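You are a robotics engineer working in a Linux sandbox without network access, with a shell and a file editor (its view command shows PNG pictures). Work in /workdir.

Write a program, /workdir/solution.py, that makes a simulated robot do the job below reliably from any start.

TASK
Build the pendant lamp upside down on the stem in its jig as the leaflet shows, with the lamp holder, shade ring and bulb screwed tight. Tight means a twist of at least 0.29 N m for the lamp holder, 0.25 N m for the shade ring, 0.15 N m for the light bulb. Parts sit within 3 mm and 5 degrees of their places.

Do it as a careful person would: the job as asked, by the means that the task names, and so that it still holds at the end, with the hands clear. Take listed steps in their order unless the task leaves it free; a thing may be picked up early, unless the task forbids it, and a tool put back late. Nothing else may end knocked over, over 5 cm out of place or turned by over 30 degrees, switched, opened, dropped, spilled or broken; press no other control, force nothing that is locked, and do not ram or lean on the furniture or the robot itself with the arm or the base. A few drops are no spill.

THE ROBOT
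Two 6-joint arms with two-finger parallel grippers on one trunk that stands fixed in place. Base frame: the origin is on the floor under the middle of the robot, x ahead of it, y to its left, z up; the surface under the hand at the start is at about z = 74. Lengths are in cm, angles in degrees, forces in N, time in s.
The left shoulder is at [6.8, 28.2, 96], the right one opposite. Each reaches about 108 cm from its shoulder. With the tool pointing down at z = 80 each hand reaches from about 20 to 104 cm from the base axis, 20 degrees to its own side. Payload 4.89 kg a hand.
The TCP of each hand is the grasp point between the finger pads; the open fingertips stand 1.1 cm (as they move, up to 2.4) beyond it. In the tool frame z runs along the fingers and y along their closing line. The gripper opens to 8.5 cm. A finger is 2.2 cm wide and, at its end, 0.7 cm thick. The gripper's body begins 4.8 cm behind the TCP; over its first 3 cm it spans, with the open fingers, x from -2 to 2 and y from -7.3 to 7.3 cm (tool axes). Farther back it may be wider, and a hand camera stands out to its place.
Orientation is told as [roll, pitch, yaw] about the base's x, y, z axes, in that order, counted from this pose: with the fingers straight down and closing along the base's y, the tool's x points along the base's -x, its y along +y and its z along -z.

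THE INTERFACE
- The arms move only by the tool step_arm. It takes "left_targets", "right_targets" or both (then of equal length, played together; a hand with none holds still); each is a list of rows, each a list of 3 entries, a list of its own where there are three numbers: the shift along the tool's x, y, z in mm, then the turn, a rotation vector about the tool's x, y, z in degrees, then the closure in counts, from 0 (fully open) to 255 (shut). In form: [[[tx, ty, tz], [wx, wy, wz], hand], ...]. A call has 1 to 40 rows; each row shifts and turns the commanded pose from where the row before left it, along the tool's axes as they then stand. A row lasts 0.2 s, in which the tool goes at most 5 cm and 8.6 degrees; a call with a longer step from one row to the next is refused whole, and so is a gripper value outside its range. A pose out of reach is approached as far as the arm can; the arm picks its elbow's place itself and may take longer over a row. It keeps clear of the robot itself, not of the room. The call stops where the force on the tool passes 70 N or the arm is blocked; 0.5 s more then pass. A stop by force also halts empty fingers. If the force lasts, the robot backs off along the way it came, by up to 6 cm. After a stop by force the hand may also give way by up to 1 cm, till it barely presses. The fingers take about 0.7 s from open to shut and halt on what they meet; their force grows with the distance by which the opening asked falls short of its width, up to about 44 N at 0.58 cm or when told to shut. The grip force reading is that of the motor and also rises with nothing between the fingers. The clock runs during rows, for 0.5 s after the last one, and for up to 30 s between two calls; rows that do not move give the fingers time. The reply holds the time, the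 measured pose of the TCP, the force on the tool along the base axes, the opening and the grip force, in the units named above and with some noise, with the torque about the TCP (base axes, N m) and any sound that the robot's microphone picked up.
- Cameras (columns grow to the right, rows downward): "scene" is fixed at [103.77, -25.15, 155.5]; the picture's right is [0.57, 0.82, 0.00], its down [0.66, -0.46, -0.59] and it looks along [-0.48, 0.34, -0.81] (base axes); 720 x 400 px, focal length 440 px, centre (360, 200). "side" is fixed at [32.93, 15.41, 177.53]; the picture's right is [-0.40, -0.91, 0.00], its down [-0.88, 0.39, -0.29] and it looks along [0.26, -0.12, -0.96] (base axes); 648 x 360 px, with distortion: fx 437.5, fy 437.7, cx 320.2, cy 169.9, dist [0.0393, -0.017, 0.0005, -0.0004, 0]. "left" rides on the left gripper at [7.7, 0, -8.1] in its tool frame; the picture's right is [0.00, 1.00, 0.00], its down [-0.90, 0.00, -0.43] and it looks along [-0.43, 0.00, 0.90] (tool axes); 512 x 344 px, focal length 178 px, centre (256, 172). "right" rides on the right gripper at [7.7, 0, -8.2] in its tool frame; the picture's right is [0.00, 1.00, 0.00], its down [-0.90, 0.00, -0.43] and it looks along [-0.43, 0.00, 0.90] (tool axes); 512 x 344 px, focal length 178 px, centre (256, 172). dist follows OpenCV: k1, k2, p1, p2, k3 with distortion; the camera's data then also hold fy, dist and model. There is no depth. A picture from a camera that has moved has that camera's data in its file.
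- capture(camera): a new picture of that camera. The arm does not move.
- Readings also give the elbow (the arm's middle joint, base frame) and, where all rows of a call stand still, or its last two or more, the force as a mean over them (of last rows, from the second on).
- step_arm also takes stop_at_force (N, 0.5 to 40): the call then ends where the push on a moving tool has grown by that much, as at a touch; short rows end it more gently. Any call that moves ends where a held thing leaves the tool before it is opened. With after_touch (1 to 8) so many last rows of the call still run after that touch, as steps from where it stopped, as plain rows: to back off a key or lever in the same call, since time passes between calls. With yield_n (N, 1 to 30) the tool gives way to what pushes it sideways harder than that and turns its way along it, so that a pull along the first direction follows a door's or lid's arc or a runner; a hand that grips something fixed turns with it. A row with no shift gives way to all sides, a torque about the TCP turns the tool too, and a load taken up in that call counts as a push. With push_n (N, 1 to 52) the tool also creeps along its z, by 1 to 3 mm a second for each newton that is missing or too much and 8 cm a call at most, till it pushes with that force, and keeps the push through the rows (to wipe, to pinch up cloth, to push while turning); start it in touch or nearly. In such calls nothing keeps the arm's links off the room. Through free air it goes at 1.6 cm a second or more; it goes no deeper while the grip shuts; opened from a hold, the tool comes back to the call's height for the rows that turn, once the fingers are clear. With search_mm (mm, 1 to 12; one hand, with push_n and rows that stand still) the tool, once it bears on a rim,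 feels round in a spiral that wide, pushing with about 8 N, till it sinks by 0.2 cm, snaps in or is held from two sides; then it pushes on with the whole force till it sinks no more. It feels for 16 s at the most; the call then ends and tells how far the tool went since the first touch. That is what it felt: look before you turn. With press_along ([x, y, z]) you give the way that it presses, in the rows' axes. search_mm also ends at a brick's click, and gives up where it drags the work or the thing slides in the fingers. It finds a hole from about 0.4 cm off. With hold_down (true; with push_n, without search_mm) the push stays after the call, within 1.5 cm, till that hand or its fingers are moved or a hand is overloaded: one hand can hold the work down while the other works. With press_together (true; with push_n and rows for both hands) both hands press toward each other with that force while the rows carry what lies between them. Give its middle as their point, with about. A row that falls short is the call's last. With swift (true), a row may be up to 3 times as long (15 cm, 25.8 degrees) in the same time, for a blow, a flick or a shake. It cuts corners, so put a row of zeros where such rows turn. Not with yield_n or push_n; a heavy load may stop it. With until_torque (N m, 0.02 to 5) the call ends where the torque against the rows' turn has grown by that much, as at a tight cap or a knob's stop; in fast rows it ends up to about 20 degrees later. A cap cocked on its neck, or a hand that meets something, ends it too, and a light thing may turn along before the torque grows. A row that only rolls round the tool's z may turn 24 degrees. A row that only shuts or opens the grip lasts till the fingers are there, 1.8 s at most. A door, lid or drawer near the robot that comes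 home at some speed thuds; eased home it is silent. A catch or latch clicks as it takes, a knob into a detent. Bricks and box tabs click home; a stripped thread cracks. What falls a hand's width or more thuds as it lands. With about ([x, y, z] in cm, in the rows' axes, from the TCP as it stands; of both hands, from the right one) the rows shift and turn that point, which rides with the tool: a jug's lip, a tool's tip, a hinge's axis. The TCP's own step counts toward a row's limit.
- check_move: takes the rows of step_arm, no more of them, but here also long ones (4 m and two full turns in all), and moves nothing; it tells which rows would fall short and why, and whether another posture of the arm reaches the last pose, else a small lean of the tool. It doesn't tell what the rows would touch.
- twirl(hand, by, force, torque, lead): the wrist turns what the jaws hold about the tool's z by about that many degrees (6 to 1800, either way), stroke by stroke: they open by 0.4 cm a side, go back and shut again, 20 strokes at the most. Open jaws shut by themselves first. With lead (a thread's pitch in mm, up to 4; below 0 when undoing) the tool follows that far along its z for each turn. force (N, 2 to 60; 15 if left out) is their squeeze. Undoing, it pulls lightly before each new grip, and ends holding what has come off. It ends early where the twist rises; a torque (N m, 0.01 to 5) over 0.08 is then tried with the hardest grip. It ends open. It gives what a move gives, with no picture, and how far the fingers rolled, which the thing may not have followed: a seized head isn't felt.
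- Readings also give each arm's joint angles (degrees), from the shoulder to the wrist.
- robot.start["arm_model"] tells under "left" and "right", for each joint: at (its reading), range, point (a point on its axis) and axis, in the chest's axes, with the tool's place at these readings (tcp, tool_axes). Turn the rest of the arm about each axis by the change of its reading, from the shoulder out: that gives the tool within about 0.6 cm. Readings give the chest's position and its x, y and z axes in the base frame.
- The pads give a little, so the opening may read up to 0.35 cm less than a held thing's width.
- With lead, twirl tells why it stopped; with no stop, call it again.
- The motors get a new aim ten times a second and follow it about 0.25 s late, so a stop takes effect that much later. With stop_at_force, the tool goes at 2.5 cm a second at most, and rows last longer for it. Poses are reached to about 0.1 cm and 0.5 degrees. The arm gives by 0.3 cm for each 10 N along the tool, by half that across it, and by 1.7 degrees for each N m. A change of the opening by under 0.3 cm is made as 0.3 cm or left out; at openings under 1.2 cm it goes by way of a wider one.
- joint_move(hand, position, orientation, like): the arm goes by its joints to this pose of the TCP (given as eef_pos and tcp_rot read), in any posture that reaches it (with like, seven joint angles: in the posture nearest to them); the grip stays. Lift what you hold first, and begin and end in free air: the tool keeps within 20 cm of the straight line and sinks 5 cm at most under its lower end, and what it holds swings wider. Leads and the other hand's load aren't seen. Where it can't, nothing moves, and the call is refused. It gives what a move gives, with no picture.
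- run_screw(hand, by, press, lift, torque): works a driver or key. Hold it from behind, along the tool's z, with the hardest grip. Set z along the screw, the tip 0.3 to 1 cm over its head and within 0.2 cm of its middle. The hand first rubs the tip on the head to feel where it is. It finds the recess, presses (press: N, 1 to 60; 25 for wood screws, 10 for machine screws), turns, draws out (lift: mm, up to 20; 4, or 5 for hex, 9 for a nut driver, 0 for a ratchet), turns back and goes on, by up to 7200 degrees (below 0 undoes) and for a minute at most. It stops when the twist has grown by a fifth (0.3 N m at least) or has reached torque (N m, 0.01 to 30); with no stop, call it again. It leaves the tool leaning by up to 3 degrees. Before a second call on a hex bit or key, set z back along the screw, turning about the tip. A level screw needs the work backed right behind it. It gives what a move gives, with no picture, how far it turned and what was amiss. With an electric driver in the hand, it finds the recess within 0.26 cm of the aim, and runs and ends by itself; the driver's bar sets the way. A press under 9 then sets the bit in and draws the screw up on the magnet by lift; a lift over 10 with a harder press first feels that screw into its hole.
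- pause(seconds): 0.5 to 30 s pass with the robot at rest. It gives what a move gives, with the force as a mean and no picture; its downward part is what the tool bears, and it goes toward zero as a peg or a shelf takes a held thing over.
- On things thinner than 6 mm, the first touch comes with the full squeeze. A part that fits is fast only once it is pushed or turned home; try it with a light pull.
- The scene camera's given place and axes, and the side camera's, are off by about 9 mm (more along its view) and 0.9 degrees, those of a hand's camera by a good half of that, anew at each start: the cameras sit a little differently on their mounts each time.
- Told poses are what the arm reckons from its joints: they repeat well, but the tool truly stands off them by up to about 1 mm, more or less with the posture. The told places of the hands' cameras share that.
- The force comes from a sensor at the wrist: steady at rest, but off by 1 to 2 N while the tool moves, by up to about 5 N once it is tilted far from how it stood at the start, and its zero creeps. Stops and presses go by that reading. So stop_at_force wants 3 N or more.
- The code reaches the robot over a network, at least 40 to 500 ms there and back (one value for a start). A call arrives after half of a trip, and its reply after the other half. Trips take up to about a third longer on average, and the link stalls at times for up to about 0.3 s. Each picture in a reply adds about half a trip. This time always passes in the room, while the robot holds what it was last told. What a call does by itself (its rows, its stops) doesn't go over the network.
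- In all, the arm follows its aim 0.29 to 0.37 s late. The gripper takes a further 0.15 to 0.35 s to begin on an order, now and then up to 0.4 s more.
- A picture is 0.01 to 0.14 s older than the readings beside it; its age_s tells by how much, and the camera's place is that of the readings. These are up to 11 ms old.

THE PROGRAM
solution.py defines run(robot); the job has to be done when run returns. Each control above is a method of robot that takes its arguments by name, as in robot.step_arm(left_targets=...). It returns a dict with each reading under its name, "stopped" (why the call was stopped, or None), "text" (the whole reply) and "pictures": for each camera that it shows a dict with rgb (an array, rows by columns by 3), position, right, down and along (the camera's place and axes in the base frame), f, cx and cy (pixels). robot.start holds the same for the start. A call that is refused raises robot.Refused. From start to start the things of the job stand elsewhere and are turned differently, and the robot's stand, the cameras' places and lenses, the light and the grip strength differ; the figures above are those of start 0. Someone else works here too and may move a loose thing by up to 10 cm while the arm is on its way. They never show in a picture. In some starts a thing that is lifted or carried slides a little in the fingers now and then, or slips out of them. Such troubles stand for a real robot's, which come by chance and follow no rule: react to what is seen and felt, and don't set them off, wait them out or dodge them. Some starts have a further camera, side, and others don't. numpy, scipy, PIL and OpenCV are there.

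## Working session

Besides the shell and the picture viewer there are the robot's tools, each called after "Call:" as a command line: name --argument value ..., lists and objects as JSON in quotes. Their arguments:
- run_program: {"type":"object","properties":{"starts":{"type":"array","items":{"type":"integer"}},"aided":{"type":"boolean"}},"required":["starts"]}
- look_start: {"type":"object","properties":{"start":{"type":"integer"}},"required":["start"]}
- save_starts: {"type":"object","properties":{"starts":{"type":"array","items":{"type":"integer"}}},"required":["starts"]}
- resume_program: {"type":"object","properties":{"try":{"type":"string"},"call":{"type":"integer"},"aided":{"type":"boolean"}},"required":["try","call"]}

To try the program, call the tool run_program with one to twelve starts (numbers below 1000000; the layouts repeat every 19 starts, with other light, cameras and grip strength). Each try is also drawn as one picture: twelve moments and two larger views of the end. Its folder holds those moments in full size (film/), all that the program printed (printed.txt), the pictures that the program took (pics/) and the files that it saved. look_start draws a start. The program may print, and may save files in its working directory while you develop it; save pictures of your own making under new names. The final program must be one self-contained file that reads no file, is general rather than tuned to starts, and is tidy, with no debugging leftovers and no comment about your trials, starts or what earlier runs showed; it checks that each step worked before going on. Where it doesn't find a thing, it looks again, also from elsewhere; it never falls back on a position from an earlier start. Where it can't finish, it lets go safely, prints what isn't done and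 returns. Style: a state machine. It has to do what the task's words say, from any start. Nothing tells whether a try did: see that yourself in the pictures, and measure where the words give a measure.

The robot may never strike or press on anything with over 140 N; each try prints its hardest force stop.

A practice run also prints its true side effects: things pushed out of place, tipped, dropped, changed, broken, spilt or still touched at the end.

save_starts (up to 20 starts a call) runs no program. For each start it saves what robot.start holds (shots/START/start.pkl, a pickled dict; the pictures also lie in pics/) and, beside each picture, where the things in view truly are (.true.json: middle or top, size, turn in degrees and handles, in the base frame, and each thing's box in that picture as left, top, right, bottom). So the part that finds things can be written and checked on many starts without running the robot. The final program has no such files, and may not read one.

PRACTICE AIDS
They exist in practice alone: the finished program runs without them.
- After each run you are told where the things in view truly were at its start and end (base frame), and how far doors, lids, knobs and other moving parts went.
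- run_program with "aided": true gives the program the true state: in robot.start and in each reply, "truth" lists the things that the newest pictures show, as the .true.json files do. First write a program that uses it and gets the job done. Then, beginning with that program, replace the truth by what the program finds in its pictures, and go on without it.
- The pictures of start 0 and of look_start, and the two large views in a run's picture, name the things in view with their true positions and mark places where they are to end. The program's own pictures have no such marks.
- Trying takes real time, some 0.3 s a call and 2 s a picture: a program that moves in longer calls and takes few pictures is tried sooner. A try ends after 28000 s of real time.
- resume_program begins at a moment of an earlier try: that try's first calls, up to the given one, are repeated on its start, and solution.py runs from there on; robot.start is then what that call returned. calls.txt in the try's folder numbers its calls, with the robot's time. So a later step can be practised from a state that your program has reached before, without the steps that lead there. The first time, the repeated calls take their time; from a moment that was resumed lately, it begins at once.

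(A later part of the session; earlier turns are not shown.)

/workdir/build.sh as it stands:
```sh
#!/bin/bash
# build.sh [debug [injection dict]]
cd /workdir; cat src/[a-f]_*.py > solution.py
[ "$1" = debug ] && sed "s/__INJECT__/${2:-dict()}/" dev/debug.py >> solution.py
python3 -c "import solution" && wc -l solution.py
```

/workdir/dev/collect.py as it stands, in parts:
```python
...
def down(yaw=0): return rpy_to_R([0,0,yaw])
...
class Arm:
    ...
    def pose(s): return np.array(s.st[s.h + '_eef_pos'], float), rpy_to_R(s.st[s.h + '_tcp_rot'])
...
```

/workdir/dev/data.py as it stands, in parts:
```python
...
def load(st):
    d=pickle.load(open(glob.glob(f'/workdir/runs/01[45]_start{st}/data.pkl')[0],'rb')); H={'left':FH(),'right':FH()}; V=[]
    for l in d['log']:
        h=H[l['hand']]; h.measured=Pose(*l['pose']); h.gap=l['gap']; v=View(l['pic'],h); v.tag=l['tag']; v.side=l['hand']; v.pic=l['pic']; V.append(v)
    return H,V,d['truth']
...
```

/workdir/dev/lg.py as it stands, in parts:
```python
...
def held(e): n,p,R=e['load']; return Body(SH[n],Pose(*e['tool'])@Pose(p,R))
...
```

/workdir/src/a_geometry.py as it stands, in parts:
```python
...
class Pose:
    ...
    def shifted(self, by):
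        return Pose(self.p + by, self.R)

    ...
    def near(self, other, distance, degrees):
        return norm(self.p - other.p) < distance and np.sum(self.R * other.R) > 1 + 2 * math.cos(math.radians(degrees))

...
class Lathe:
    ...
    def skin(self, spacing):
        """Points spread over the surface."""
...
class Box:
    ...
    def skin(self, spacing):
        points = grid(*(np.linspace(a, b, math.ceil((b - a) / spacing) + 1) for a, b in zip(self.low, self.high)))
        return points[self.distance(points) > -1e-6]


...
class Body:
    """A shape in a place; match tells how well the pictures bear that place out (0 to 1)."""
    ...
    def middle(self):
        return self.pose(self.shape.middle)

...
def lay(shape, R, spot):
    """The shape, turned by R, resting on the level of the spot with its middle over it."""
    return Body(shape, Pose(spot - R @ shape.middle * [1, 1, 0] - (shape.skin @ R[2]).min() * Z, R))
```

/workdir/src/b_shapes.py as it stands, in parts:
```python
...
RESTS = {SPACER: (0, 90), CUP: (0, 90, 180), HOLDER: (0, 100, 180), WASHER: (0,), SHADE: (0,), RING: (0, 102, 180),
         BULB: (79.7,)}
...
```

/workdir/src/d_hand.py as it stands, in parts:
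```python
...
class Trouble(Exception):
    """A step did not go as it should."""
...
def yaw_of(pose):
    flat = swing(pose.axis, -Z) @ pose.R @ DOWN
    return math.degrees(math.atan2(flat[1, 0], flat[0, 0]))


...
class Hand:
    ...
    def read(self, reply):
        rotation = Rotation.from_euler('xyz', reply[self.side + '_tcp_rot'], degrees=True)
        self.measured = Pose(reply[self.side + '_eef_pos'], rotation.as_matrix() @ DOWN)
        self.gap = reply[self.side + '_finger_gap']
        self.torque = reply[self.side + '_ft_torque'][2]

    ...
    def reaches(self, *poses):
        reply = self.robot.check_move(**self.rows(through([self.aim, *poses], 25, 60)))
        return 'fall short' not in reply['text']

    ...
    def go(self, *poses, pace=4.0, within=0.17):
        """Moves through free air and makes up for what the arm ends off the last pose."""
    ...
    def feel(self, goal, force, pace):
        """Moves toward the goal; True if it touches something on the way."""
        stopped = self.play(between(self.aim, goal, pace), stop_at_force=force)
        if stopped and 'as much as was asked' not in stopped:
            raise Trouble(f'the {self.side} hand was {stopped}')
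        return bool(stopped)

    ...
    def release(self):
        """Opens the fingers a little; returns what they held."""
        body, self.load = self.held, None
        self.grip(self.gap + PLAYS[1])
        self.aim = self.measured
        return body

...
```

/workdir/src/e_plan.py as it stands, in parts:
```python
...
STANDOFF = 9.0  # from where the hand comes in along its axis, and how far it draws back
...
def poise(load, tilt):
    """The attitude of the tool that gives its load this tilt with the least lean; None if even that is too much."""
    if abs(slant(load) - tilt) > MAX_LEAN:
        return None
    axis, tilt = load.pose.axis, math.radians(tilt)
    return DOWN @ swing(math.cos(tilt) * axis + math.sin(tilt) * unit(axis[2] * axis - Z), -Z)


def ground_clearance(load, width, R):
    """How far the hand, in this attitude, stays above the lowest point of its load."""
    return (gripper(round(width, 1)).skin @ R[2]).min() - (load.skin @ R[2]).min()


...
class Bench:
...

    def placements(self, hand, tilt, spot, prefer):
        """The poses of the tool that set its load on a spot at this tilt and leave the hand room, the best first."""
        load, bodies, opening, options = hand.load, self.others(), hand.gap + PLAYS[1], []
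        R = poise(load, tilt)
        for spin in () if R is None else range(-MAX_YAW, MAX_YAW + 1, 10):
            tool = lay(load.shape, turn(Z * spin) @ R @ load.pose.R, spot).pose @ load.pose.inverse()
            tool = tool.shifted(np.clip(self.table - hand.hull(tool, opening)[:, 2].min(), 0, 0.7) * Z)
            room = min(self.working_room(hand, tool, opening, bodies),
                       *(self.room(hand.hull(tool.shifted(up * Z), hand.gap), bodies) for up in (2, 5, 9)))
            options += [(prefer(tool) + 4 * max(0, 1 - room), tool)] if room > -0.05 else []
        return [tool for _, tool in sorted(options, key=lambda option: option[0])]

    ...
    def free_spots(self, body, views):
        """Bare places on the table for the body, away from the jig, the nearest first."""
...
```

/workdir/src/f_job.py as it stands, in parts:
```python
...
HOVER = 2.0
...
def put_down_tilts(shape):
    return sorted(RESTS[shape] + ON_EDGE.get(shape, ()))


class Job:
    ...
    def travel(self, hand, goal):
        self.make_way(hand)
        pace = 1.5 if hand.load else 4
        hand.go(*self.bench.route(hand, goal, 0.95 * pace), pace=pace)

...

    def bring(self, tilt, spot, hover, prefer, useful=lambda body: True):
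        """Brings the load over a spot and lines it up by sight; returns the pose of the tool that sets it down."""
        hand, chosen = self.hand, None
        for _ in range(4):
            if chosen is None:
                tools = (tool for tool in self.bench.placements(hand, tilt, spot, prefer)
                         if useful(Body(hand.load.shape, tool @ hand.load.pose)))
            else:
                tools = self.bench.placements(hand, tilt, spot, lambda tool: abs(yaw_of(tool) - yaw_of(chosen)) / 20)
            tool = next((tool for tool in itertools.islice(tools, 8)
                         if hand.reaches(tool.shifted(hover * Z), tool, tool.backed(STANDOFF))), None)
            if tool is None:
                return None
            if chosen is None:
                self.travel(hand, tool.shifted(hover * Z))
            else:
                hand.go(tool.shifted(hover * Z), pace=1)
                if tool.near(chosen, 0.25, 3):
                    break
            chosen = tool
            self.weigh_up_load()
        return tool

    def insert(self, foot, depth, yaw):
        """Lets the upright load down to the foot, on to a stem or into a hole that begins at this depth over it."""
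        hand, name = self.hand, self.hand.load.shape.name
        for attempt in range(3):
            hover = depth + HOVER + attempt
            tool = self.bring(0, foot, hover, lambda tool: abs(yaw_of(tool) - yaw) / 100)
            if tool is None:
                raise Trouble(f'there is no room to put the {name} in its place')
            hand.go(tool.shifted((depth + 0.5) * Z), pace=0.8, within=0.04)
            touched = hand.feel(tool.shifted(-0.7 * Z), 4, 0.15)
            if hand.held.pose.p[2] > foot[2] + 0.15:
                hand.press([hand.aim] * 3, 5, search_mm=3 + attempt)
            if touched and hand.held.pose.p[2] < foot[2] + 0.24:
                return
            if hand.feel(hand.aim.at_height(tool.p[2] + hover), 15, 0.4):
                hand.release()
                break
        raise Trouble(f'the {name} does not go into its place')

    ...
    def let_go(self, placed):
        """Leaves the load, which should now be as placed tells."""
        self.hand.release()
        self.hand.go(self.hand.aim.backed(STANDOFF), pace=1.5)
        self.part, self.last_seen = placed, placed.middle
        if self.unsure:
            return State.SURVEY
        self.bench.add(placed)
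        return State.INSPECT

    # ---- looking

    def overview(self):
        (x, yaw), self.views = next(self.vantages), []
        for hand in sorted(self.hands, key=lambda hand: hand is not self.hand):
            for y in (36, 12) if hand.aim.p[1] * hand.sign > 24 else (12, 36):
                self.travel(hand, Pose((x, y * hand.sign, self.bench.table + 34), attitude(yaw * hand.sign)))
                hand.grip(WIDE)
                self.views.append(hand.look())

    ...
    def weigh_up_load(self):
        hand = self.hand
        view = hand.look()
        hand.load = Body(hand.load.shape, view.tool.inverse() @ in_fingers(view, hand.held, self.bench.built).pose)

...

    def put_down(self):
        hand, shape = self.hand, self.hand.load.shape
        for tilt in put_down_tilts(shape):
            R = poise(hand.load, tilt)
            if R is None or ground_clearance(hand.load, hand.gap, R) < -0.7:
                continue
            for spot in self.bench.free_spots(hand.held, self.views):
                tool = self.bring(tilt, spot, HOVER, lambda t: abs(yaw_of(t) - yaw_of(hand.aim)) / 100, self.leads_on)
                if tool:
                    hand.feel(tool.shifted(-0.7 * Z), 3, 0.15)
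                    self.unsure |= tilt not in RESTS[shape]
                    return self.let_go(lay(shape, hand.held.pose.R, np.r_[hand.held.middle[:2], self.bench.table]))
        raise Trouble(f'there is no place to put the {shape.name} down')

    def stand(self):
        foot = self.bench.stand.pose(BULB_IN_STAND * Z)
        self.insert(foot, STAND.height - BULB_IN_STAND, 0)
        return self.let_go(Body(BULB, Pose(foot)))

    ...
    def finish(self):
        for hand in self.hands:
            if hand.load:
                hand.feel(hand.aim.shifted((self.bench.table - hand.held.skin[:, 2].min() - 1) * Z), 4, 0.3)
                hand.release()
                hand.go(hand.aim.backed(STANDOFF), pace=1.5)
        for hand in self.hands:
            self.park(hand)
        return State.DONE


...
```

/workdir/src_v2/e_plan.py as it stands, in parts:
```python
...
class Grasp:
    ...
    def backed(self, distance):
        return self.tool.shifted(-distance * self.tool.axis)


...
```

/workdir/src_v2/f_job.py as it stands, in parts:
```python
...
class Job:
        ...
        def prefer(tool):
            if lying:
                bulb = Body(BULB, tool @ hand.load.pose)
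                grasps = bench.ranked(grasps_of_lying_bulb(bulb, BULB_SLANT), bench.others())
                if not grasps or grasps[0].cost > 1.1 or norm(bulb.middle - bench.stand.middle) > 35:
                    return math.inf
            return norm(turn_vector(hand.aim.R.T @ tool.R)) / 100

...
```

```bash
cd /workdir; for s in 0 12; do echo "=== $s"; awk '/INJECTED/{p=1} p' runs/025_start$s/log.txt | grep -v "LOOK" | awk '/== survey|== search/{q=1} /== choose/{q=0} !(q && /^   #/)' | cut -c1-200 | head -$((s==0?90:50)); done
```

```text
=== 0
   INJECTED DROP of bulb at [ 62.43 -24.88  80.74] -> [62.07, 3.64, 95.08] row 28 of 31
   #357 735s r n31  [62.07, 3.64, 95.08] [0.0, -0.2, 114.2] F[0.4, -0.5, 0.1] T[0.09, -0.02, 0.0] g5.47/0 STOP 
>>> MOUNT: the bulb has slipped out of the fingers
== recover (call 357, 735s, step 7)
   #358 736s r n1  [62.07, 3.64, 95.08] [0.0, -0.2, 114.2] F[0.2, -0.5, -0.2] T[0.07, -0.01, 0.0] g6.75/0  
== survey (call 358, 736s, step 7)
== search (call 372, 758s, step 7)
   STRAY bulb [ 64.78 -58.95  77.93] [ 60.39 -57.37  85.38] [ 54.17 -58.6   80.5 ] [66.22  4.51 86.79] [ 38.96 -27.    82.51] [ 83.03 -38.92  85.38]
   NEAR 0 [66.22  4.51 86.79] bulb mid [65.87  3.71 85.87] axis [0.4  0.89 0.21] tilt 77.8 m0.57  ERR [-0.03  0.01 -0.03] truetilt 80 cpu 9.9
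   TRACKED bulb mid [65.87  3.71 85.87] axis [0.4  0.89 0.21] tilt 77.8 m0.57  ERR [-0.03  0.01 -0.03] truetilt 80
   cpu 12.1
== choose (call 384, 776s, step 7)
   ERRAND left bulb mid [65.87  3.71 85.87] axis [0.4  0.89 0.21] tilt 77.8 m0.57 PUT_DOWN yaw 34 lean 21 slant 72 width 4.5 open 6.7 cost 3.02/5.59
   cpu 29.7
== pick (call 385, 776s, step 7)
   #386 811s l n14  [63.71, 7.79, 96.16] [-20.6, -5.1, 34.3] F[0.1, 1.1, -0.1] T[-0.17, 0.0, -0.05] g8.51/0  
   #387 812s l n1  [63.72, 7.79, 96.17] [-20.6, -5.1, 34.3] F[0.0, 1.0, -0.3] T[-0.16, 0.0, -0.05] g8.51/0  
   REALIGN bulb mid [65.83  3.74 85.87] axis [0.38 0.89 0.23] tilt 76.5 m0.57  ERR [-0.07  0.04 -0.03] truetilt 80 grasp 5.9
   #389 814s l n1  [63.71, 7.79, 96.17] [-20.6, -5.1, 34.3] F[0.1, 0.9, 0.0] T[-0.15, 0.01, -0.05] g6.72/0  
   #390 815s l n4  [65.11, 6.21, 90.63] [-20.1, -6.1, 35.3] F[0.2, 0.8, 0.0] T[-0.13, 0.03, -0.05] g6.72/0  
   REALIGN bulb mid [65.85  3.71 85.87] axis [0.38 0.9  0.22] tilt 77.1 m0.57  ERR [-0.05  0.01 -0.03] truetilt 80 grasp 6.0
   #392 817s l n1  [65.1, 6.22, 90.63] [-20.1, -6.1, 35.3] F[-0.1, 0.8, 0.1] T[-0.13, 0.0, -0.05] g6.72/0  
   #393 818s l n3  [65.45, 5.98, 89.63] [-20.8, -5.7, 35.8] F[-0.1, 0.6, 0.5] T[-0.07, 0.0, -0.02] g6.72/0  
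   #394 821s l n7 {'stop_at_force': 6} [66.02, 5.55, 87.76] [-20.8, -5.8, 35.8] F[0.8, 0.6, -0.2] T[-0.09, 0.11, -0.03] g6.72/0  
   #395 822s l n1  [66.02, 5.56, 87.77] [-20.8, -5.8, 35.8] F[0.4, 0.7, 0.2] T[-0.11, 0.08, -0.05] g4.32/21  
   #396 824s l n5 {'stop_at_force': 12} [66.01, 5.56, 90.27] [-20.8, -5.7, 35.8] F[0.7, 1.0, -1.0] T[-0.16, 0.07, -0.09] g4.32/21  
   LOAD [ 1.35 -0.51  2.08] moved [-0.05  0.18 -0.07] 5.6  ERR [-0.13 -0.01 -0.02] truetilt 77
== put_down (call 397, 824s, step 7)
   #399 828s l n27  [66.59, -6.25, 91.8] [-9.7, 0.4, 31.8] F[0.2, 1.4, -0.7] T[-0.23, 0.02, -0.03] g3.81/0 STOP stopped in row 12 (left hand): the held thing left the tool; the commanded pose is now t
>>> PUT_DOWN: the bulb has slipped out of the fingers
== recover (call 399, 828s, step 7)
== survey (call 399, 828s, step 7)
== search (call 413, 849s, step 7)
   STRAY bulb [79.66  2.   76.42] [ 63.97 -56.45  85.28] [ 68.87 -58.36  79.99] [ 58.85 -58.32  79.94] [ 84.27 -38.68  86.04] [ 61.09 -52.57  88.1 ]
   NEAR 1 [79.66  2.   76.42] bulb mid [79.84  1.93 75.85] axis [-0.89 -0.41  0.19] tilt 79.2 m0.82  ERR [ 0.04  0.03 -0.05] truetilt 80 cpu 4.4
   TRACKED bulb mid [79.82  1.94 75.93] axis [-0.89 -0.41  0.18] tilt 79.7 m0.81  ERR [0.02 0.04 0.03] truetilt 80
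   cpu 6.7
== choose (call 427, 875s, step 7)
   #428 882s l n22  [79.52, -2.7, 96.74] [-0.2, -11.9, 89.9] F[-0.7, -0.1, -0.8] T[0.04, -0.09, -0.05] g8.51/0  left hand out of reach, approached as far as the arm can: row 3 (row 3: joint 3 at its e
   #429 886s l n16  [51.86, 45.91, 107.99] [0.1, -0.2, 0.0] F[0.0, 0.3, -0.9] T[-0.04, -0.03, -0.01] g8.51/0  
   ERRAND right bulb mid [79.82  1.94 75.93] axis [-0.89 -0.41  0.18] tilt 79.7 m0.81 STAND yaw 21 lean 22 slant 60 width 4.5 open 6.7 cost 2.44/3.10
== pick (call 430, 886s, step 7)
   #431 891s r n22  [75.84, -1.6, 85.61] [10.3, -19.0, 19.6] F[0.1, -0.8, -0.1] T[0.09, -0.05, 0.02] g8.51/0  
   #432 892s r n1  [75.84, -1.6, 85.62] [10.3, -19.0, 19.6] F[-0.1, -0.8, -0.2] T[0.09, -0.07, 0.02] g8.51/0  
   REALIGN bulb mid [79.74  1.85 75.95] axis [-0.89 -0.42  0.18] tilt 79.7 m0.81  ERR [-0.06 -0.05  0.05] truetilt 80 grasp 2.8
   #434 894s r n1  [75.84, -1.6, 85.62] [10.3, -19.0, 19.6] F[0.1, -0.7, -0.2] T[0.08, -0.05, 0.03] g6.72/0  
   #435 896s r n4  [77.27, -0.02, 80.02] [10.6, -19.2, 20.0] F[-0.4, -0.5, -0.5] T[0.07, -0.12, 0.01] g6.72/0  
   REALIGN bulb mid [79.75  1.84 75.95] axis [-0.89 -0.42  0.18] tilt 79.7 m0.81  ERR [-0.05 -0.06  0.05] truetilt 80 grasp 2.8
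   #437 898s r n1  [77.27, -0.02, 80.02] [10.6, -19.2, 20.0] F[-0.1, -0.6, -0.6] T[0.08, -0.09, 0.02] g6.72/0  
   #438 899s r n3  [77.53, 0.26, 79.08] [10.6, -19.2, 20.0] F[0.0, -0.7, -0.5] T[0.09, -0.06, 0.02] g6.72/0  
   #439 901s r n7 {'stop_at_force': 6} [78.05, 0.82, 77.24] [10.6, -19.2, 20.0] F[0.0, -0.7, -0.5] T[0.1, -0.06, 0.03] g6.72/0  
   #440 904s r n1  [78.03, 0.81, 77.25] [10.6, -19.2, 20.0] F[0.0, -0.5, -0.4] T[0.07, -0.04, 0.02] g4.35/20  
   #441 905s r n5 {'stop_at_force': 12} [77.99, 0.82, 79.69] [10.6, -19.2, 20.0] F[-0.2, -0.5, -1.5] T[0.1, -0.12, -0.02] g4.35/20  
   LOAD [-1.76 -0.02  2.17] moved [-0.31 -0.01  0.29] 0.1  ERR [ 0.28  0.09 -0.05] truetilt 79
== stand (call 442, 905s, step 7)
      check: right hand would fall short: row 4 (row 4: joint 3 at its end (1 is at the shoulder); short by 0.8 cm and 0.0 
      check: right hand would fall short: row 4 (row 4: joint 3 at its end (1 is at the shoulder); short by 1.6 cm and 0.0 
   #446 913s r n26  [63.49, -25.12, 84.28] [0.5, 59.9, -9.5] F[-2.7, -0.5, 2.4] T[0.01, -0.55, -0.1] g4.40/18  
   LOAD [-1.63 -0.02  2.12] moved [ 0.13  0.   -0.05] 0.0  ERR [ 0.19 -0.05 -0.19] truetilt 7
   #449 915s r n2  [63.48, -25.1, 84.12] [0.6, 59.8, -9.5] F[-2.2, -0.8, 2.5] T[0.02, -0.53, -0.13] g4.40/18  
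   #450 916s r n3  [63.49, -25.09, 82.64] [0.6, 59.9, -9.5] F[-2.7, -1.2, 2.7] T[0.04, -0.59, -0.18] g4.40/18  
   #451 919s r n17 {'stop_at_force': 4} [63.63, -25.11, 81.63] [0.6, 59.8, -9.5] F[-2.5, -1.3, 3.5] T[0.04, -0.72, -0.22] g4.40/18 STOP 
   #452 924s r n3 {'push_n': 5, 'search_mm': 3} [63.68, -25.35, 80.6] [0.7, 60.0, -10.0] F[-3.4, -0.6, 3.6] T[0.0, -0.63, -0.13] g4.40/18 STOP the right tool went since the first touch: [0.02, -0.16, 
   LETGO height 0.22 seat 10.72
   #453 926s r n1  [63.68, -25.35, 80.6] [0.7, 59.9, -10.0] F[-2.9, -0.7, 3.1] T[0.0, -0.66, -0.13] g5.76/0  
   #454 928s r n7  [71.34, -26.8, 85.13] [0.6, 59.9, -10.0] F[-2.8, -0.4, 2.5] T[-0.01, -0.54, -0.1] g5.76/0  
== inspect (call 454, 928s, step 7)
   #455 930s r n1  [71.34, -26.8, 85.12] [0.6, 59.9, -10.0] F[-2.7, -0.3, 2.7] T[-0.02, -0.56, -0.09] g8.51/0  
   BORNE True 1 bulb mid [ 62.5  -25.09  78.33] axis [-0. -0.  1.] tilt 0.3 m0.87 moved [ 0.   -0.16 -0.01]  ERR [0.09 0.17 0.04] truetilt 0
== choose (call 456, 930s, step 7)
   ERRAND right bulb mid [ 62.49 -24.93  78.34] axis [0. 0. 1.] tilt 0.0 m1.00 MOUNT yaw 0 lean 0 slant 0 width 4.5 open 6.7 cost 0.00/0.00
== pick (call 457, 930s, step 7)
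   #458 932s r n16  [71.12, -26.87, 90.44] [0.7, 59.7, -10.0] F[-2.8, -1.0, 2.5] T[0.03, -0.53, -0.17] g8.51/0  right hand out of reach, approached as far as the arm can: row 2 (row 2: joint 3 at its 
   #459 935s r n10  [62.43, -24.88, 90.03] [0.0, -0.1, -0.1] F[0.2, 0.2, -0.1] T[-0.04, 0.0, 0.0] g8.51/0  
   #460 936s r n1  [62.43, -24.86, 90.05] [0.0, -0.1, -0.1] F[0.4, 0.1, -0.3] T[-0.02, 0.03, 0.0] g8.51/0  
   REALIGN bulb mid [ 62.38 -25.08  78.32] axis [0.01 0.   1.  ] tilt 0.3 m1.00  ERR [-0.02  0.02  0.02] truetilt 0 grasp 0.0
   #462 938s r n1  [62.43, -24.86, 90.05] [0.0, -0.1, -0.1] F[0.1, 0.1, -0.2] T[-0.03, -0.01, 0.01] g6.72/0  
   #463 940s r n5  [62.39, -25.01, 84.03] [0.0, 0.1, -0.1] F[0.1, 0.0, 0.0] T[-0.01, -0.02, 0.01] g6.72/0  
   REALIGN bulb mid [ 62.38 -25.08  78.33] axis [ 0.01 -0.    1.  ] tilt 0.4 m1.00  ERR [-0.02  0.02  0.03] truetilt 0 grasp 0.0
   #465 941s r n1  [62.39, -25.01, 84.04] [0.0, 0.1, -0.1] F[0.3, -0.1, -0.1] T[0.01, 0.01, 0.01] g6.72/0  
   #466 942s r n2  [62.41, -25.0, 83.02] [0.2, 0.5, -0.1] F[0.0, 0.1, 0.1] T[-0.03, -0.03, 0.01] g6.72/0  
   #467 945s r n7 {'stop_at_force': 6} [62.39, -25.01, 81.02] [0.2, 0.5, -0.1] F[0.1, -0.1, 0.3] T[-0.03, -0.03, 0.01] g6.72/0  
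   #468 947s r n1  [62.38, -25.01, 81.04] [0.2, 0.5, -0.1] F[0.5, -0.1, 0.2] T[-0.02, 0.01, 0.01] g4.45/17  
   #469 949s r n5 {'stop_at_force': 12} [62.38, -25.01, 83.48] [0.2, 0.5, -0.1] F[0.2, -0.3, -0.9] T[0.01, -0.02, -0.02] g4.45/17  
   LOAD [-0.03 -0.    2.71] moved [-0. -0. -0.] 0.1  ERR [-0.01 -0.    0.07] truetilt 1
== mount (call 470, 949s, step 7)
   #472 957s r n32  [62.03, 5.07, 95.35] [0.1, 0.2, 120.0] F[0.1, -0.5, -0.6] T[0.03, -0.03, 0.0] g4.45/17  
   LOAD [-0.09 -0.03  2.82] moved [-0.06 -0.03  0.11] 0.9  ERR [ 0.02  0.05 -0.07] truetilt 1
   #475 959s r n2  [62.11, 5.01, 95.42] [0.9, 0.3, 119.9] F[-0.1, 0.0, -0.4] T[-0.04, -0.06, 0.0] g4.45/17  
   #476 961s r n3  [62.1, 4.99, 93.95] [0.9, 0.3, 119.9] F[-0.1, 0.1, 0.1] T[-0.05, -0.05, 0.01] g4.45/17  
=== 12
   INJECTED DROP of bulb at [ 62.33 -29.92  80.7 ] -> [62.04, -1.5, 95.23] row 28 of 31
   #354 678s r n31  [62.04, -1.5, 95.23] [-0.2, 0.7, 114.0] F[0.5, -0.5, -0.4] T[0.06, 0.06, -0.01] g5.51/0 STOP 
>>> MOUNT: the bulb has slipped out of the fingers
== recover (call 354, 678s, step 7)
   #355 680s r n1  [62.04, -1.5, 95.23] [-0.2, 0.7, 114.0] F[0.4, -0.5, -0.4] T[0.07, 0.03, -0.01] g6.80/0  
== survey (call 355, 680s, step 7)
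== search (call 368, 698s, step 7)
   STRAY bulb [60.46  4.31 87.79] [61.02 58.63 86.73] [ 60.61 -58.93  86.11] [ 39.67 -25.48  84.46] [ 84.99 -47.51  82.89] [ 40.58 -19.57  87.6 ]
   NEAR 0 [60.46  4.31 87.79] bulb mid [60.99  3.29 87.31] axis [-0.38  0.76 -0.53] tilt 122.0 m0.59  ERR [-0.01 -0.01  0.01] truetilt 123 cpu 10.8
   TRACKED bulb mid [60.99  3.29 87.31] axis [-0.38  0.76 -0.53] tilt 122.0 m0.59  ERR [-0.01 -0.01  0.01] truetilt 123
   cpu 13.0
== choose (call 380, 715s, step 7)
   ERRAND left bulb mid [60.99  3.29 87.31] axis [-0.38  0.76 -0.53] tilt 122.0 m0.59 PUT_DOWN yaw -63 lean 22 slant 100 width 2.6 open 4.8 cost 2.16/3.02
   cpu 16.8
== pick (call 381, 715s, step 7)
   #382 749s l n27  [60.04, 4.95, 98.4] [0.1, -22.3, -63.5] F[-0.5, -0.5, 1.4] T[0.17, -0.05, 0.06] g8.51/0  
   #383 750s l n1  [60.04, 4.95, 98.39] [0.1, -22.3, -63.5] F[-0.7, -0.1, 1.5] T[0.13, -0.08, 0.06] g8.51/0  
   REALIGN bulb mid [60.95  3.38 87.34] axis [-0.38  0.78 -0.5 ] tilt 119.9 m0.59  ERR [-0.05  0.08  0.04] truetilt 123 grasp 3.0
   #385 752s l n1  [60.04, 4.95, 98.39] [0.1, -22.3, -63.5] F[-0.2, -0.7, 1.5] T[0.2, -0.01, 0.05] g4.79/0  
   #386 753s l n5  [61.13, 2.85, 92.86] [0.3, -20.0, -63.6] F[-0.8, 0.3, 1.4] T[0.08, -0.09, 0.04] g4.79/0  
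   REALIGN bulb mid [60.98  3.33 87.25] axis [-0.4   0.79 -0.46] tilt 117.7 m0.59  ERR [-0.02  0.03 -0.05] truetilt 123 grasp 3.0
   #388 755s l n1  [61.14, 2.85, 92.88] [0.3, -20.0, -63.6] F[-0.8, 0.1, 1.5] T[0.1, -0.07, 0.04] g4.79/0  
   #389 756s l n3  [61.39, 2.34, 91.81] [0.0, -18.0, -63.5] F[-0.5, 0.5, 1.4] T[0.02, -0.05, 0.01] g4.79/0  
   #390 758s l n7 {'stop_at_force': 6} [61.66, 1.79, 89.89] [0.0, -18.0, -63.5] F[-0.1, 0.2, 1.2] T[0.05, 0.01, 0.03] g4.79/0  
   #391 760s l n1  [61.65, 1.8, 89.91] [0.0, -17.9, -63.5] F[-0.4, 0.6, 1.6] T[0.06, -0.05, 0.03] g2.77/22  
   #392 762s l n5 {'stop_at_force': 12} [61.68, 1.81, 92.41] [0.0, -18.0, -63.5] F[-0.3, 0.3, 0.6] T[0.0, -0.06, 0.02] g2.77/22  
   LOAD [2.39 0.03 1.86] moved [-0.02  0.03 -0.12] 4.0  ERR [0.05 0.04 0.1 ] truetilt 124
== put_down (call 393, 762s, step 7)
      check: left hand would fall short: row 2, 3, 4 (row 2: joint 3 at its end (1 is at the shoulder); short by 6.1 cm and
      check: left hand would fall short: row 2, 3, 4 (row 2: joint 3 at its end (1 is at the shoulder); short by 3.7 cm and
      check: left hand would fall short: row 2, 3, 4 (row 2: joint 3 at its end (1 is at the shoulder); short by 5.9 cm and
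      check: left hand would fall short: row 2, 3, 4 (row 2: joint 3 at its end (1 is at the shoulder); short by 2.4 cm and
      check: left hand would fall short: row 2, 3, 4 (row 2: joint 3 at its end (1 is at the shoulder); short by 5.5 cm and
      check: left hand would fall short: row 2, 3, 4 (row 2: joint 3 at its end (1 is at the shoulder); short by 0.8 cm and
      check: left hand would fall short: row 2, 3, 4 (row 2: joint 3 at its end (1 is at the shoulder); short by 4.8 cm and
      check: left hand would fall short: row 4 (row 4: joint 3 at its end (1 is at the shoulder); short by 2.3 cm and 0.0 d
      check: left hand would fall short: row 2, 3, 4 (row 2: joint 3 at its end (1 is at the shoulder); short by 7.3 cm and
      check: left hand would fall short: row 2, 3, 4 (row 2: joint 3 at its end (1 is at the shoulder); short by 6.8 cm and
      check: left hand would fall short: row 2, 3, 4 (row 2: joint 3 at its end (1 is at the shoulder); short by 6.1 cm and
      check: left hand would fall short: row 2, 3, 4 (row 2: joint 3 at its end (1 is at the shoulder); short by 5.1 cm and
      check: left hand would fall short: row 2, 3, 4 (row 2: joint 3 at its end (1 is at the shoulder); short by 7.4 cm and
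      check: left hand would fall short: row 2, 3, 4 (row 2: joint 3 at its end (1 is at the shoulder); short by 3.9 cm and
      check: left hand would fall short: row 2, 3, 4 (row 2: joint 3 at its end (1 is at the shoulder); short by 7.1 cm and
      check: left hand would fall short: row 2, 3, 4 (row 2: joint 3 at its end (1 is at the shoulder); short by 2.4 cm and
      check: left hand would fall short: row 2, 3, 4 (row 2: joint 3 at its end (1 is at the shoulder); short by 15.2 cm an
      check: left hand would fall short: row 2, 3, 4 (row 2: joint 3 at its end (1 is at the shoulder); short by 15.0 cm an
      check: left hand would fall short: row 2, 3, 4 (row 2: joint 3 at its end (1 is at the shoulder); short by 15.2 cm an
      check: left hand would fall short: row 2, 3, 4 (row 2: joint 3 at its end (1 is at the shoulder); short by 14.4 cm an
      check: left hand would fall short: row 2, 3, 4 (row 2: joint 3 at its end (1 is at the shoulder); short by 15.0 cm an
      check: left hand would fall short: row 2, 3, 4 (row 2: joint 3 at its end (1 is at the shoulder); short by 13.6 cm an
```

```bash
cd /workdir && python3 - <<'EOF'
p='src/f_job.py'; s=open(p).read()
old=s[s.index("    def put_down(self):"):s.index("    def stand(self):")]
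new='''    def put_down(self):
        hand, shape = self.hand, self.hand.load.shape
        spots = list(itertools.islice(self.bench.free_spots(hand.held, self.views), 24))
        for useful, tilt in itertools.product((self.leads_on, None), put_down_tilts(shape)):
            R = poise(hand.load, tilt)
            if R is None or ground_clearance(hand.load, hand.gap, R) < -0.7:
                continue
            for spot in spots:
                tool = self.bring(tilt, spot, HOVER, yaw_of(hand.aim), useful)
                if tool:
                    hand.feel(tool.shifted(-0.7 * Z), 3, 0.15)
                    self.unsure |= tilt not in RESTS[shape]
                    return self.let_go(lay(shape, hand.held.pose.R, np.r_[hand.held.middle[:2], self.bench.table]))
        self.lay_off(hand)
        raise Trouble(f'there is no good place to put the {shape.name} down')

'''
s=s.replace(old,new)
old=s[s.index("    def bring(self"):s.index("    def insert(self")]
new='''    def bring(self, tilt, spot, hover, yaw, useful=None):
        """Brings the load over a spot and lines it up by sight; returns the pose of the tool that sets it down."""
        hand, chosen = self.hand, None
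        for _ in range(4):
            tools = self.bench.placements(hand, tilt, spot, yaw_of(chosen) if chosen else yaw, 20 if chosen else 100)
            if useful and not chosen:
                tools = (tool for tool in tools if useful(Body(hand.load.shape, tool @ hand.load.pose)))
            tool = next((tool for tool in itertools.islice(tools, 6)
                         if hand.reaches(tool.shifted(hover * Z), tool, tool.backed(STANDOFF))), None)
            if tool is None:
                return None
            if chosen is None:
                self.travel(hand, tool.shifted(hover * Z))
            else:
                hand.go(tool.shifted(hover * Z), pace=1)
                if tool.near(chosen, 0.25, 3):
                    break
            chosen = tool
            self.weigh_up_load()
        return tool

'''
s=s.replace(old,new)
s=s.replace("tool = self.bring(0, foot, hover, lambda tool: abs(yaw_of(tool) - yaw) / 100)","tool = self.bring(0, foot, hover, yaw)")
s=s.replace('''    # ---- looking
''','''    def lay_off(self, hand):
        """Lets the load down on whatever is under it."""
        hand.feel(hand.aim.shifted((self.bench.table - hand.held.skin[:, 2].min() - 1) * Z), 4, 0.3)
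        self.last_seen = hand.release().middle
        hand.go(hand.aim.backed(STANDOFF), pace=1.5)

    # ---- looking
''')
s=s.replace('''                hand.feel(hand.aim.shifted((self.bench.table - hand.held.skin[:, 2].min() - 1) * Z), 4, 0.3)
                hand.release()
                hand.go(hand.aim.backed(STANDOFF), pace=1.5)
''','''                self.lay_off(hand)
''')
open(p,'w').write(s)
p='src/e_plan.py'; s=open(p).read()
s=s.replace('''    def placements(self, hand, tilt, spot, prefer):
        """The poses of the tool that set its load on a spot at this tilt and leave the hand room, the best first."""''','''    def placements(self, hand, tilt, spot, yaw, leeway):
        """The poses of the tool that set its load on a spot at this tilt, the roomiest and nearest to yaw first."""''')
s=s.replace("options += [(prefer(tool) + 4 * max(0, 1 - room), tool)] if room > -0.05 else []","options += [(abs(yaw_of(tool) - yaw) / leeway + 4 * max(0, 1 - room), tool)] if room > -0.05 else []")
open(p,'w').write(s)
EOF
./build.sh debug; grep -n "put_down" runs/025_start12/log.txt | head -3; sed -n 385,396p runs/025_start12/calls.txt | cut -c1-150
```

```text
1600 solution.py
503:== put_down (call 393, 762s, step 7)
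698:== put_down (call 585, 762s, step 7)
893:== put_down (call 777, 762s, step 7)
385 751.7 s step_arm
386 753.4 s step_arm
387 753.4 s capture
388 754.7 s step_arm
389 756.0 s step_arm
390 758.1 s step_arm
391 759.8 s step_arm
392 761.5 s step_arm
393 761.6 s capture
394 770.1 s check_move
395 770.5 s check_move
396 770.8 s check_move
```

Call:
run_program --starts '[50,51,52,53,54,55,56,57]' --aided true

```text
start 50: the program ran to its end; ended at 887 s after 452 calls; force stops 0; side effects: none; picture: runs/026_start50/film.png
truly, at the start (base frame, cm): brass spacer middle [58.1, 19.6, 74.9], turned -133.0 degrees; brass cup middle [51.6, -6.3, 75.0], turned 44.0 degrees; fibre washer middle [51.5, -19.0, 75.0], turned -90.0 degrees; fibre washer middle [52.0, -27.1, 75.0], turned -88.0 degrees; glass shade middle [61.9, 40.1, 75.8], turned -104.0 degrees; lamp holder middle [50.4, 18.0, 77.0], turned 63.0 degrees; shade ring middle [43.8, -23.7, 74.7], turned 170.0 degrees; light bulb middle [63.2, -20.7, 75.9], turned 55.0 degrees; pendant leaflet middle [92.5, 11.3, 87.3], turned -82.0 degrees
truly, at the end (base frame, cm): brass spacer middle [62.0, -0.1, 79.5], turned -133.0 degrees; brass cup middle [62.0, 0.0, 81.4], turned 44.0 degrees; fibre washer middle [61.9, 0.0, 83.3], turned -105.0 degrees; fibre washer middle [62.0, 0.0, 84.0], turned -99.0 degrees; glass shade middle [62.0, 0.1, 85.3], turned -112.0 degrees; lamp holder middle [62.0, 0.0, 83.7], turned -176.0 degrees; shade ring middle [62.0, 0.0, 84.9], turned -84.0 degrees; light bulb middle [62.0, 0.0, 88.6], turned 144.0 degrees
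PICK: the shade is no longer where it was
The lamp is built.

start 51: the program ran to its end; ended at 831 s after 392 calls; force stops 0; side effects: none; picture: runs/026_start51/film.png
truly, at the start (base frame, cm): brass spacer middle [46.2, -1.4, 74.9], turned 9.0 degrees; brass cup middle [46.3, 29.9, 75.0], turned 89.0 degrees; fibre washer middle [63.1, -28.0, 74.2], turned -89.0 degrees; fibre washer middle [49.5, -41.9, 74.7], turned -84.0 degrees; glass shade middle [61.5, 11.6, 75.8], turned -140.0 degrees; lamp holder middle [65.2, 28.4, 77.0], turned -118.0 degrees; shade ring middle [74.4, -24.8, 74.7], turned -125.0 degrees; light bulb middle [76.1, -11.2, 75.9], turned 4.0 degrees; pendant leaflet middle [92.2, -5.3, 87.3], turned -93.0 degrees
truly, at the end (base frame, cm): brass spacer middle [62.0, -9.9, 79.5], turned 10.0 degrees; brass cup middle [62.0, -10.0, 81.4], turned 89.0 degrees; fibre washer middle [62.0, -10.0, 83.3], turned -101.0 degrees; fibre washer middle [62.0, -10.0, 84.0], turned -100.0 degrees; glass shade middle [62.1, -10.0, 85.3], turned -151.0 degrees; lamp holder middle [62.0, -10.0, 83.7], turned 3.0 degrees; shade ring middle [62.0, -10.0, 84.9], turned -22.0 degrees; light bulb middle [62.0, -10.0, 88.6], turned 97.0 degrees
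The lamp is built.

start 52: the program ran to its end; ended at 905 s after 390 calls; force stops 0; side effects: none; picture: runs/026_start52/film.png
truly, at the start (base frame, cm): brass spacer middle [71.1, -13.5, 74.9], turned 108.0 degrees; brass cup middle [45.4, 8.9, 75.0], turned 124.0 degrees; fibre washer middle [44.8, -20.3, 74.2], turned -90.0 degrees; fibre washer middle [46.6, -31.9, 74.2], turned -87.0 degrees; glass shade middle [57.5, 27.0, 75.8], turned -44.0 degrees; lamp holder middle [60.1, 7.3, 77.0], turned -81.0 degrees; shade ring middle [46.0, -6.8, 74.7], turned 9.0 degrees; light bulb middle [62.6, -15.1, 75.9], turned -19.0 degrees; pendant leaflet middle [90.5, -17.8, 87.3], turned -84.0 degrees; safety goggles middle [97.1, -53.9, 77.7], turned -65.0 degrees
truly, at the end (base frame, cm): brass spacer middle [62.0, -5.0, 79.5], turned 112.0 degrees; brass cup middle [62.0, -5.1, 81.4], turned 124.0 degrees; fibre washer middle [62.0, -5.0, 83.3], turned -98.0 degrees; fibre washer middle [62.0, -5.0, 84.0], turned -97.0 degrees; glass shade middle [62.0, -5.1, 85.3], turned -56.0 degrees; lamp holder middle [62.0, -5.0, 83.7], turned 42.0 degrees; shade ring middle [62.0, -5.0, 84.9], turned 118.0 degrees; light bulb middle [62.0, -5.0, 88.6], turned -102.0 degrees
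The lamp is built.

start 53: the program ran to its end; ended at 848 s after 390 calls; force stops 0; side effects: none; picture: runs/026_start53/film.png
truly, at the start (base frame, cm): brass spacer middle [62.7, 34.7, 74.9], turned 63.0 degrees; brass cup middle [47.8, 2.0, 75.0], turned -152.0 degrees; fibre washer middle [57.2, -20.7, 74.2], turned -107.0 degrees; fibre washer middle [51.6, -32.6, 75.0], turned -81.0 degrees; glass shade middle [68.6, 18.3, 75.8], turned -72.0 degrees; lamp holder middle [49.4, 25.0, 77.0], turned -83.0 degrees; shade ring middle [49.6, -42.1, 74.7], turned 75.0 degrees; light bulb middle [64.4, -23.0, 75.9], turned 157.0 degrees; pendant leaflet middle [92.0, -16.7, 87.3], turned -103.0 degrees
truly, at the end (base frame, cm): brass spacer middle [62.0, -5.0, 79.5], turned 68.0 degrees; brass cup middle [62.0, -5.0, 81.4], turned -153.0 degrees; fibre washer middle [62.0, -4.9, 83.3], turned -115.0 degrees; fibre washer middle [62.1, -5.0, 84.0], turned -91.0 degrees; glass shade middle [62.0, -4.9, 85.3], turned -86.0 degrees; lamp holder middle [62.0, -5.0, 83.7], turned 40.0 degrees; shade ring middle [62.0, -5.0, 84.9], turned 152.0 degrees; light bulb middle [62.0, -5.0, 88.6], turned -17.0 degrees
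The lamp is built.

start 54: the program ran to its end; ended at 879 s after 408 calls; force stops 0; side effects: none; picture: runs/026_start54/film.png
truly, at the start (base frame, cm): brass spacer middle [42.6, 30.8, 74.9], turned -160.0 degrees; brass cup middle [50.8, -2.0, 75.0], turned 125.0 degrees; fibre washer middle [62.1, -22.0, 74.2], turned -97.0 degrees; fibre washer middle [54.6, -33.5, 74.7], turned -95.0 degrees; glass shade middle [58.4, 20.4, 75.8], turned -174.0 degrees; lamp holder middle [73.2, 11.7, 77.0], turned -172.0 degrees; shade ring middle [75.3, -29.4, 74.7], turned -70.0 degrees; light bulb middle [72.8, -15.5, 75.9], turned 45.0 degrees
truly, at the end (base frame, cm): brass spacer middle [62.0, 0.0, 79.5], turned -159.0 degrees; brass cup middle [62.0, 0.1, 81.4], turned 125.0 degrees; fibre washer middle [62.0, 0.1, 83.3], turned -106.0 degrees; fibre washer middle [62.0, 0.0, 84.0], turned -106.0 degrees; glass shade middle [62.0, -0.1, 85.3], turned 170.0 degrees; lamp holder middle [62.0, 0.0, 83.7], turned -65.0 degrees; shade ring middle [62.0, 0.0, 84.9], turned 33.0 degrees; light bulb middle [62.0, 0.0, 88.6], turned -82.0 degrees
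The lamp is built.

start 55: the program ran to its end; ended at 803 s after 414 calls; force stops 0; side effects: none; picture: runs/026_start55/film.png
truly, at the start (base frame, cm): brass spacer middle [47.9, 4.0, 74.9], turned 113.0 degrees; brass cup middle [49.7, -14.3, 75.0], turned 49.0 degrees; fibre washer middle [63.7, -18.8, 74.2], turned -102.0 degrees; fibre washer middle [51.1, -34.7, 75.0], turned -89.0 degrees; glass shade middle [65.9, 20.1, 75.8], turned -163.0 degrees; lamp holder middle [47.5, 29.9, 77.0], turned -121.0 degrees; shade ring middle [74.8, -10.3, 74.7], turned 87.0 degrees; light bulb middle [71.0, -28.9, 75.9], turned 81.0 degrees; pendant leaflet middle [92.5, -13.5, 87.3], turned -99.0 degrees
truly, at the end (base frame, cm): brass spacer middle [62.0, -4.9, 79.5], turned 113.0 degrees; brass cup middle [62.0, -5.0, 81.4], turned 49.0 degrees; fibre washer middle [62.0, -5.0, 83.3], turned -109.0 degrees; fibre washer middle [62.0, -5.0, 84.0], turned -101.0 degrees; glass shade middle [62.1, -5.0, 85.3], turned -169.0 degrees; lamp holder middle [62.0, -5.0, 83.7], turned -1.0 degrees; shade ring middle [62.0, -5.0, 84.9], turned -146.0 degrees; light bulb middle [62.0, -5.0, 88.6], turned -84.0 degrees
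The lamp is built.

start 56: the program ran to its end; ended at 941 s after 434 calls; force stops 0; side effects: none; picture: runs/026_start56/film.png
truly, at the start (base frame, cm): brass spacer middle [59.7, 18.2, 74.9], turned -35.0 degrees; brass cup middle [48.6, -8.9, 75.0], turned 126.0 degrees; fibre washer middle [51.4, -20.0, 75.0], turned -94.0 degrees; fibre washer middle [50.9, -29.0, 75.0], turned -91.0 degrees; glass shade middle [52.1, 39.9, 75.8], turned -48.0 degrees; lamp holder middle [65.7, 11.5, 77.0], turned -94.0 degrees; shade ring middle [51.0, 13.7, 74.7], turned -122.0 degrees; light bulb middle [66.0, -16.4, 75.9], turned 24.0 degrees; pendant leaflet middle [86.8, 12.1, 87.3], turned -83.0 degrees
truly, at the end (base frame, cm): brass spacer middle [62.0, 0.0, 79.5], turned -35.0 degrees; brass cup middle [62.0, 0.0, 81.4], turned 131.0 degrees; fibre washer middle [61.9, 0.0, 83.3], turned -102.0 degrees; fibre washer middle [62.0, 0.1, 84.0], turned -102.0 degrees; glass shade middle [61.9, -0.1, 85.3], turned -60.0 degrees; lamp holder middle [62.0, 0.0, 83.7], turned 26.0 degrees; shade ring middle [62.0, 0.0, 84.9], turned -16.0 degrees; light bulb middle [62.0, 0.0, 88.6], turned 140.0 degrees
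MOUNT: the cup has slipped out of the fingers
The lamp is built.

start 57: the program ran to its end; ended at 884 s after 403 calls; force stops 0; side effects: none; picture: runs/026_start57/film.png
truly, at the start (base frame, cm): brass spacer middle [71.5, -2.9, 74.9], turned -50.0 degrees; brass cup middle [48.0, 8.7, 75.0], turned -126.0 degrees; fibre washer middle [44.9, -5.4, 74.2], turned -90.0 degrees; fibre washer middle [62.2, -17.1, 74.2], turned -97.0 degrees; glass shade middle [68.4, 25.4, 75.8], turned 113.0 degrees; lamp holder middle [48.7, 22.6, 77.0], turned -176.0 degrees; shade ring middle [72.9, -20.0, 74.7], turned 126.0 degrees; light bulb middle [52.3, -7.3, 75.9], turned 115.0 degrees
truly, at the end (base frame, cm): brass spacer middle [62.0, 5.0, 79.5], turned -51.0 degrees; brass cup middle [62.0, 5.0, 81.4], turned -126.0 degrees; fibre washer middle [62.0, 5.0, 83.3], turned -100.0 degrees; fibre washer middle [62.0, 5.0, 84.0], turned -108.0 degrees; glass shade middle [62.0, 5.1, 85.3], turned 101.0 degrees; lamp holder middle [62.0, 5.0, 83.7], turned -54.0 degrees; shade ring middle [62.0, 5.0, 84.9], turned -128.0 degrees; light bulb middle [62.0, 5.0, 88.6], turned -64.0 degrees
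The lamp is built.
```

```bash
cd /workdir && ls && wc -l src/* && cat build.sh && ls runs | tail -20
```

```text
build.sh
dev
mont.py
pics
runs
shots
solution.py
src
src_v1
src_v2
start0
v
  239 src/a_geometry.py
   88 src/b_shapes.py
  336 src/c_vision.py
  162 src/d_hand.py
  182 src/e_plan.py
  496 src/f_job.py
 1503 total
#!/bin/bash
# build.sh [debug [injection dict]]
cd /workdir; cat src/[a-f]_*.py > solution.py
[ "$1" = debug ] && sed "s/__INJECT__/${2:-dict()}/" dev/debug.py >> solution.py
python3 -c "import solution" && wc -l solution.py
023_start4
023_start5
023_start7
023_start9
024_start12
024_start13
024_start15
024_start16
024_start17
024_start18
025_start0
025_start12
026_start50
026_start51
026_start52
026_start53
026_start54
026_start55
026_start56
026_start57
```

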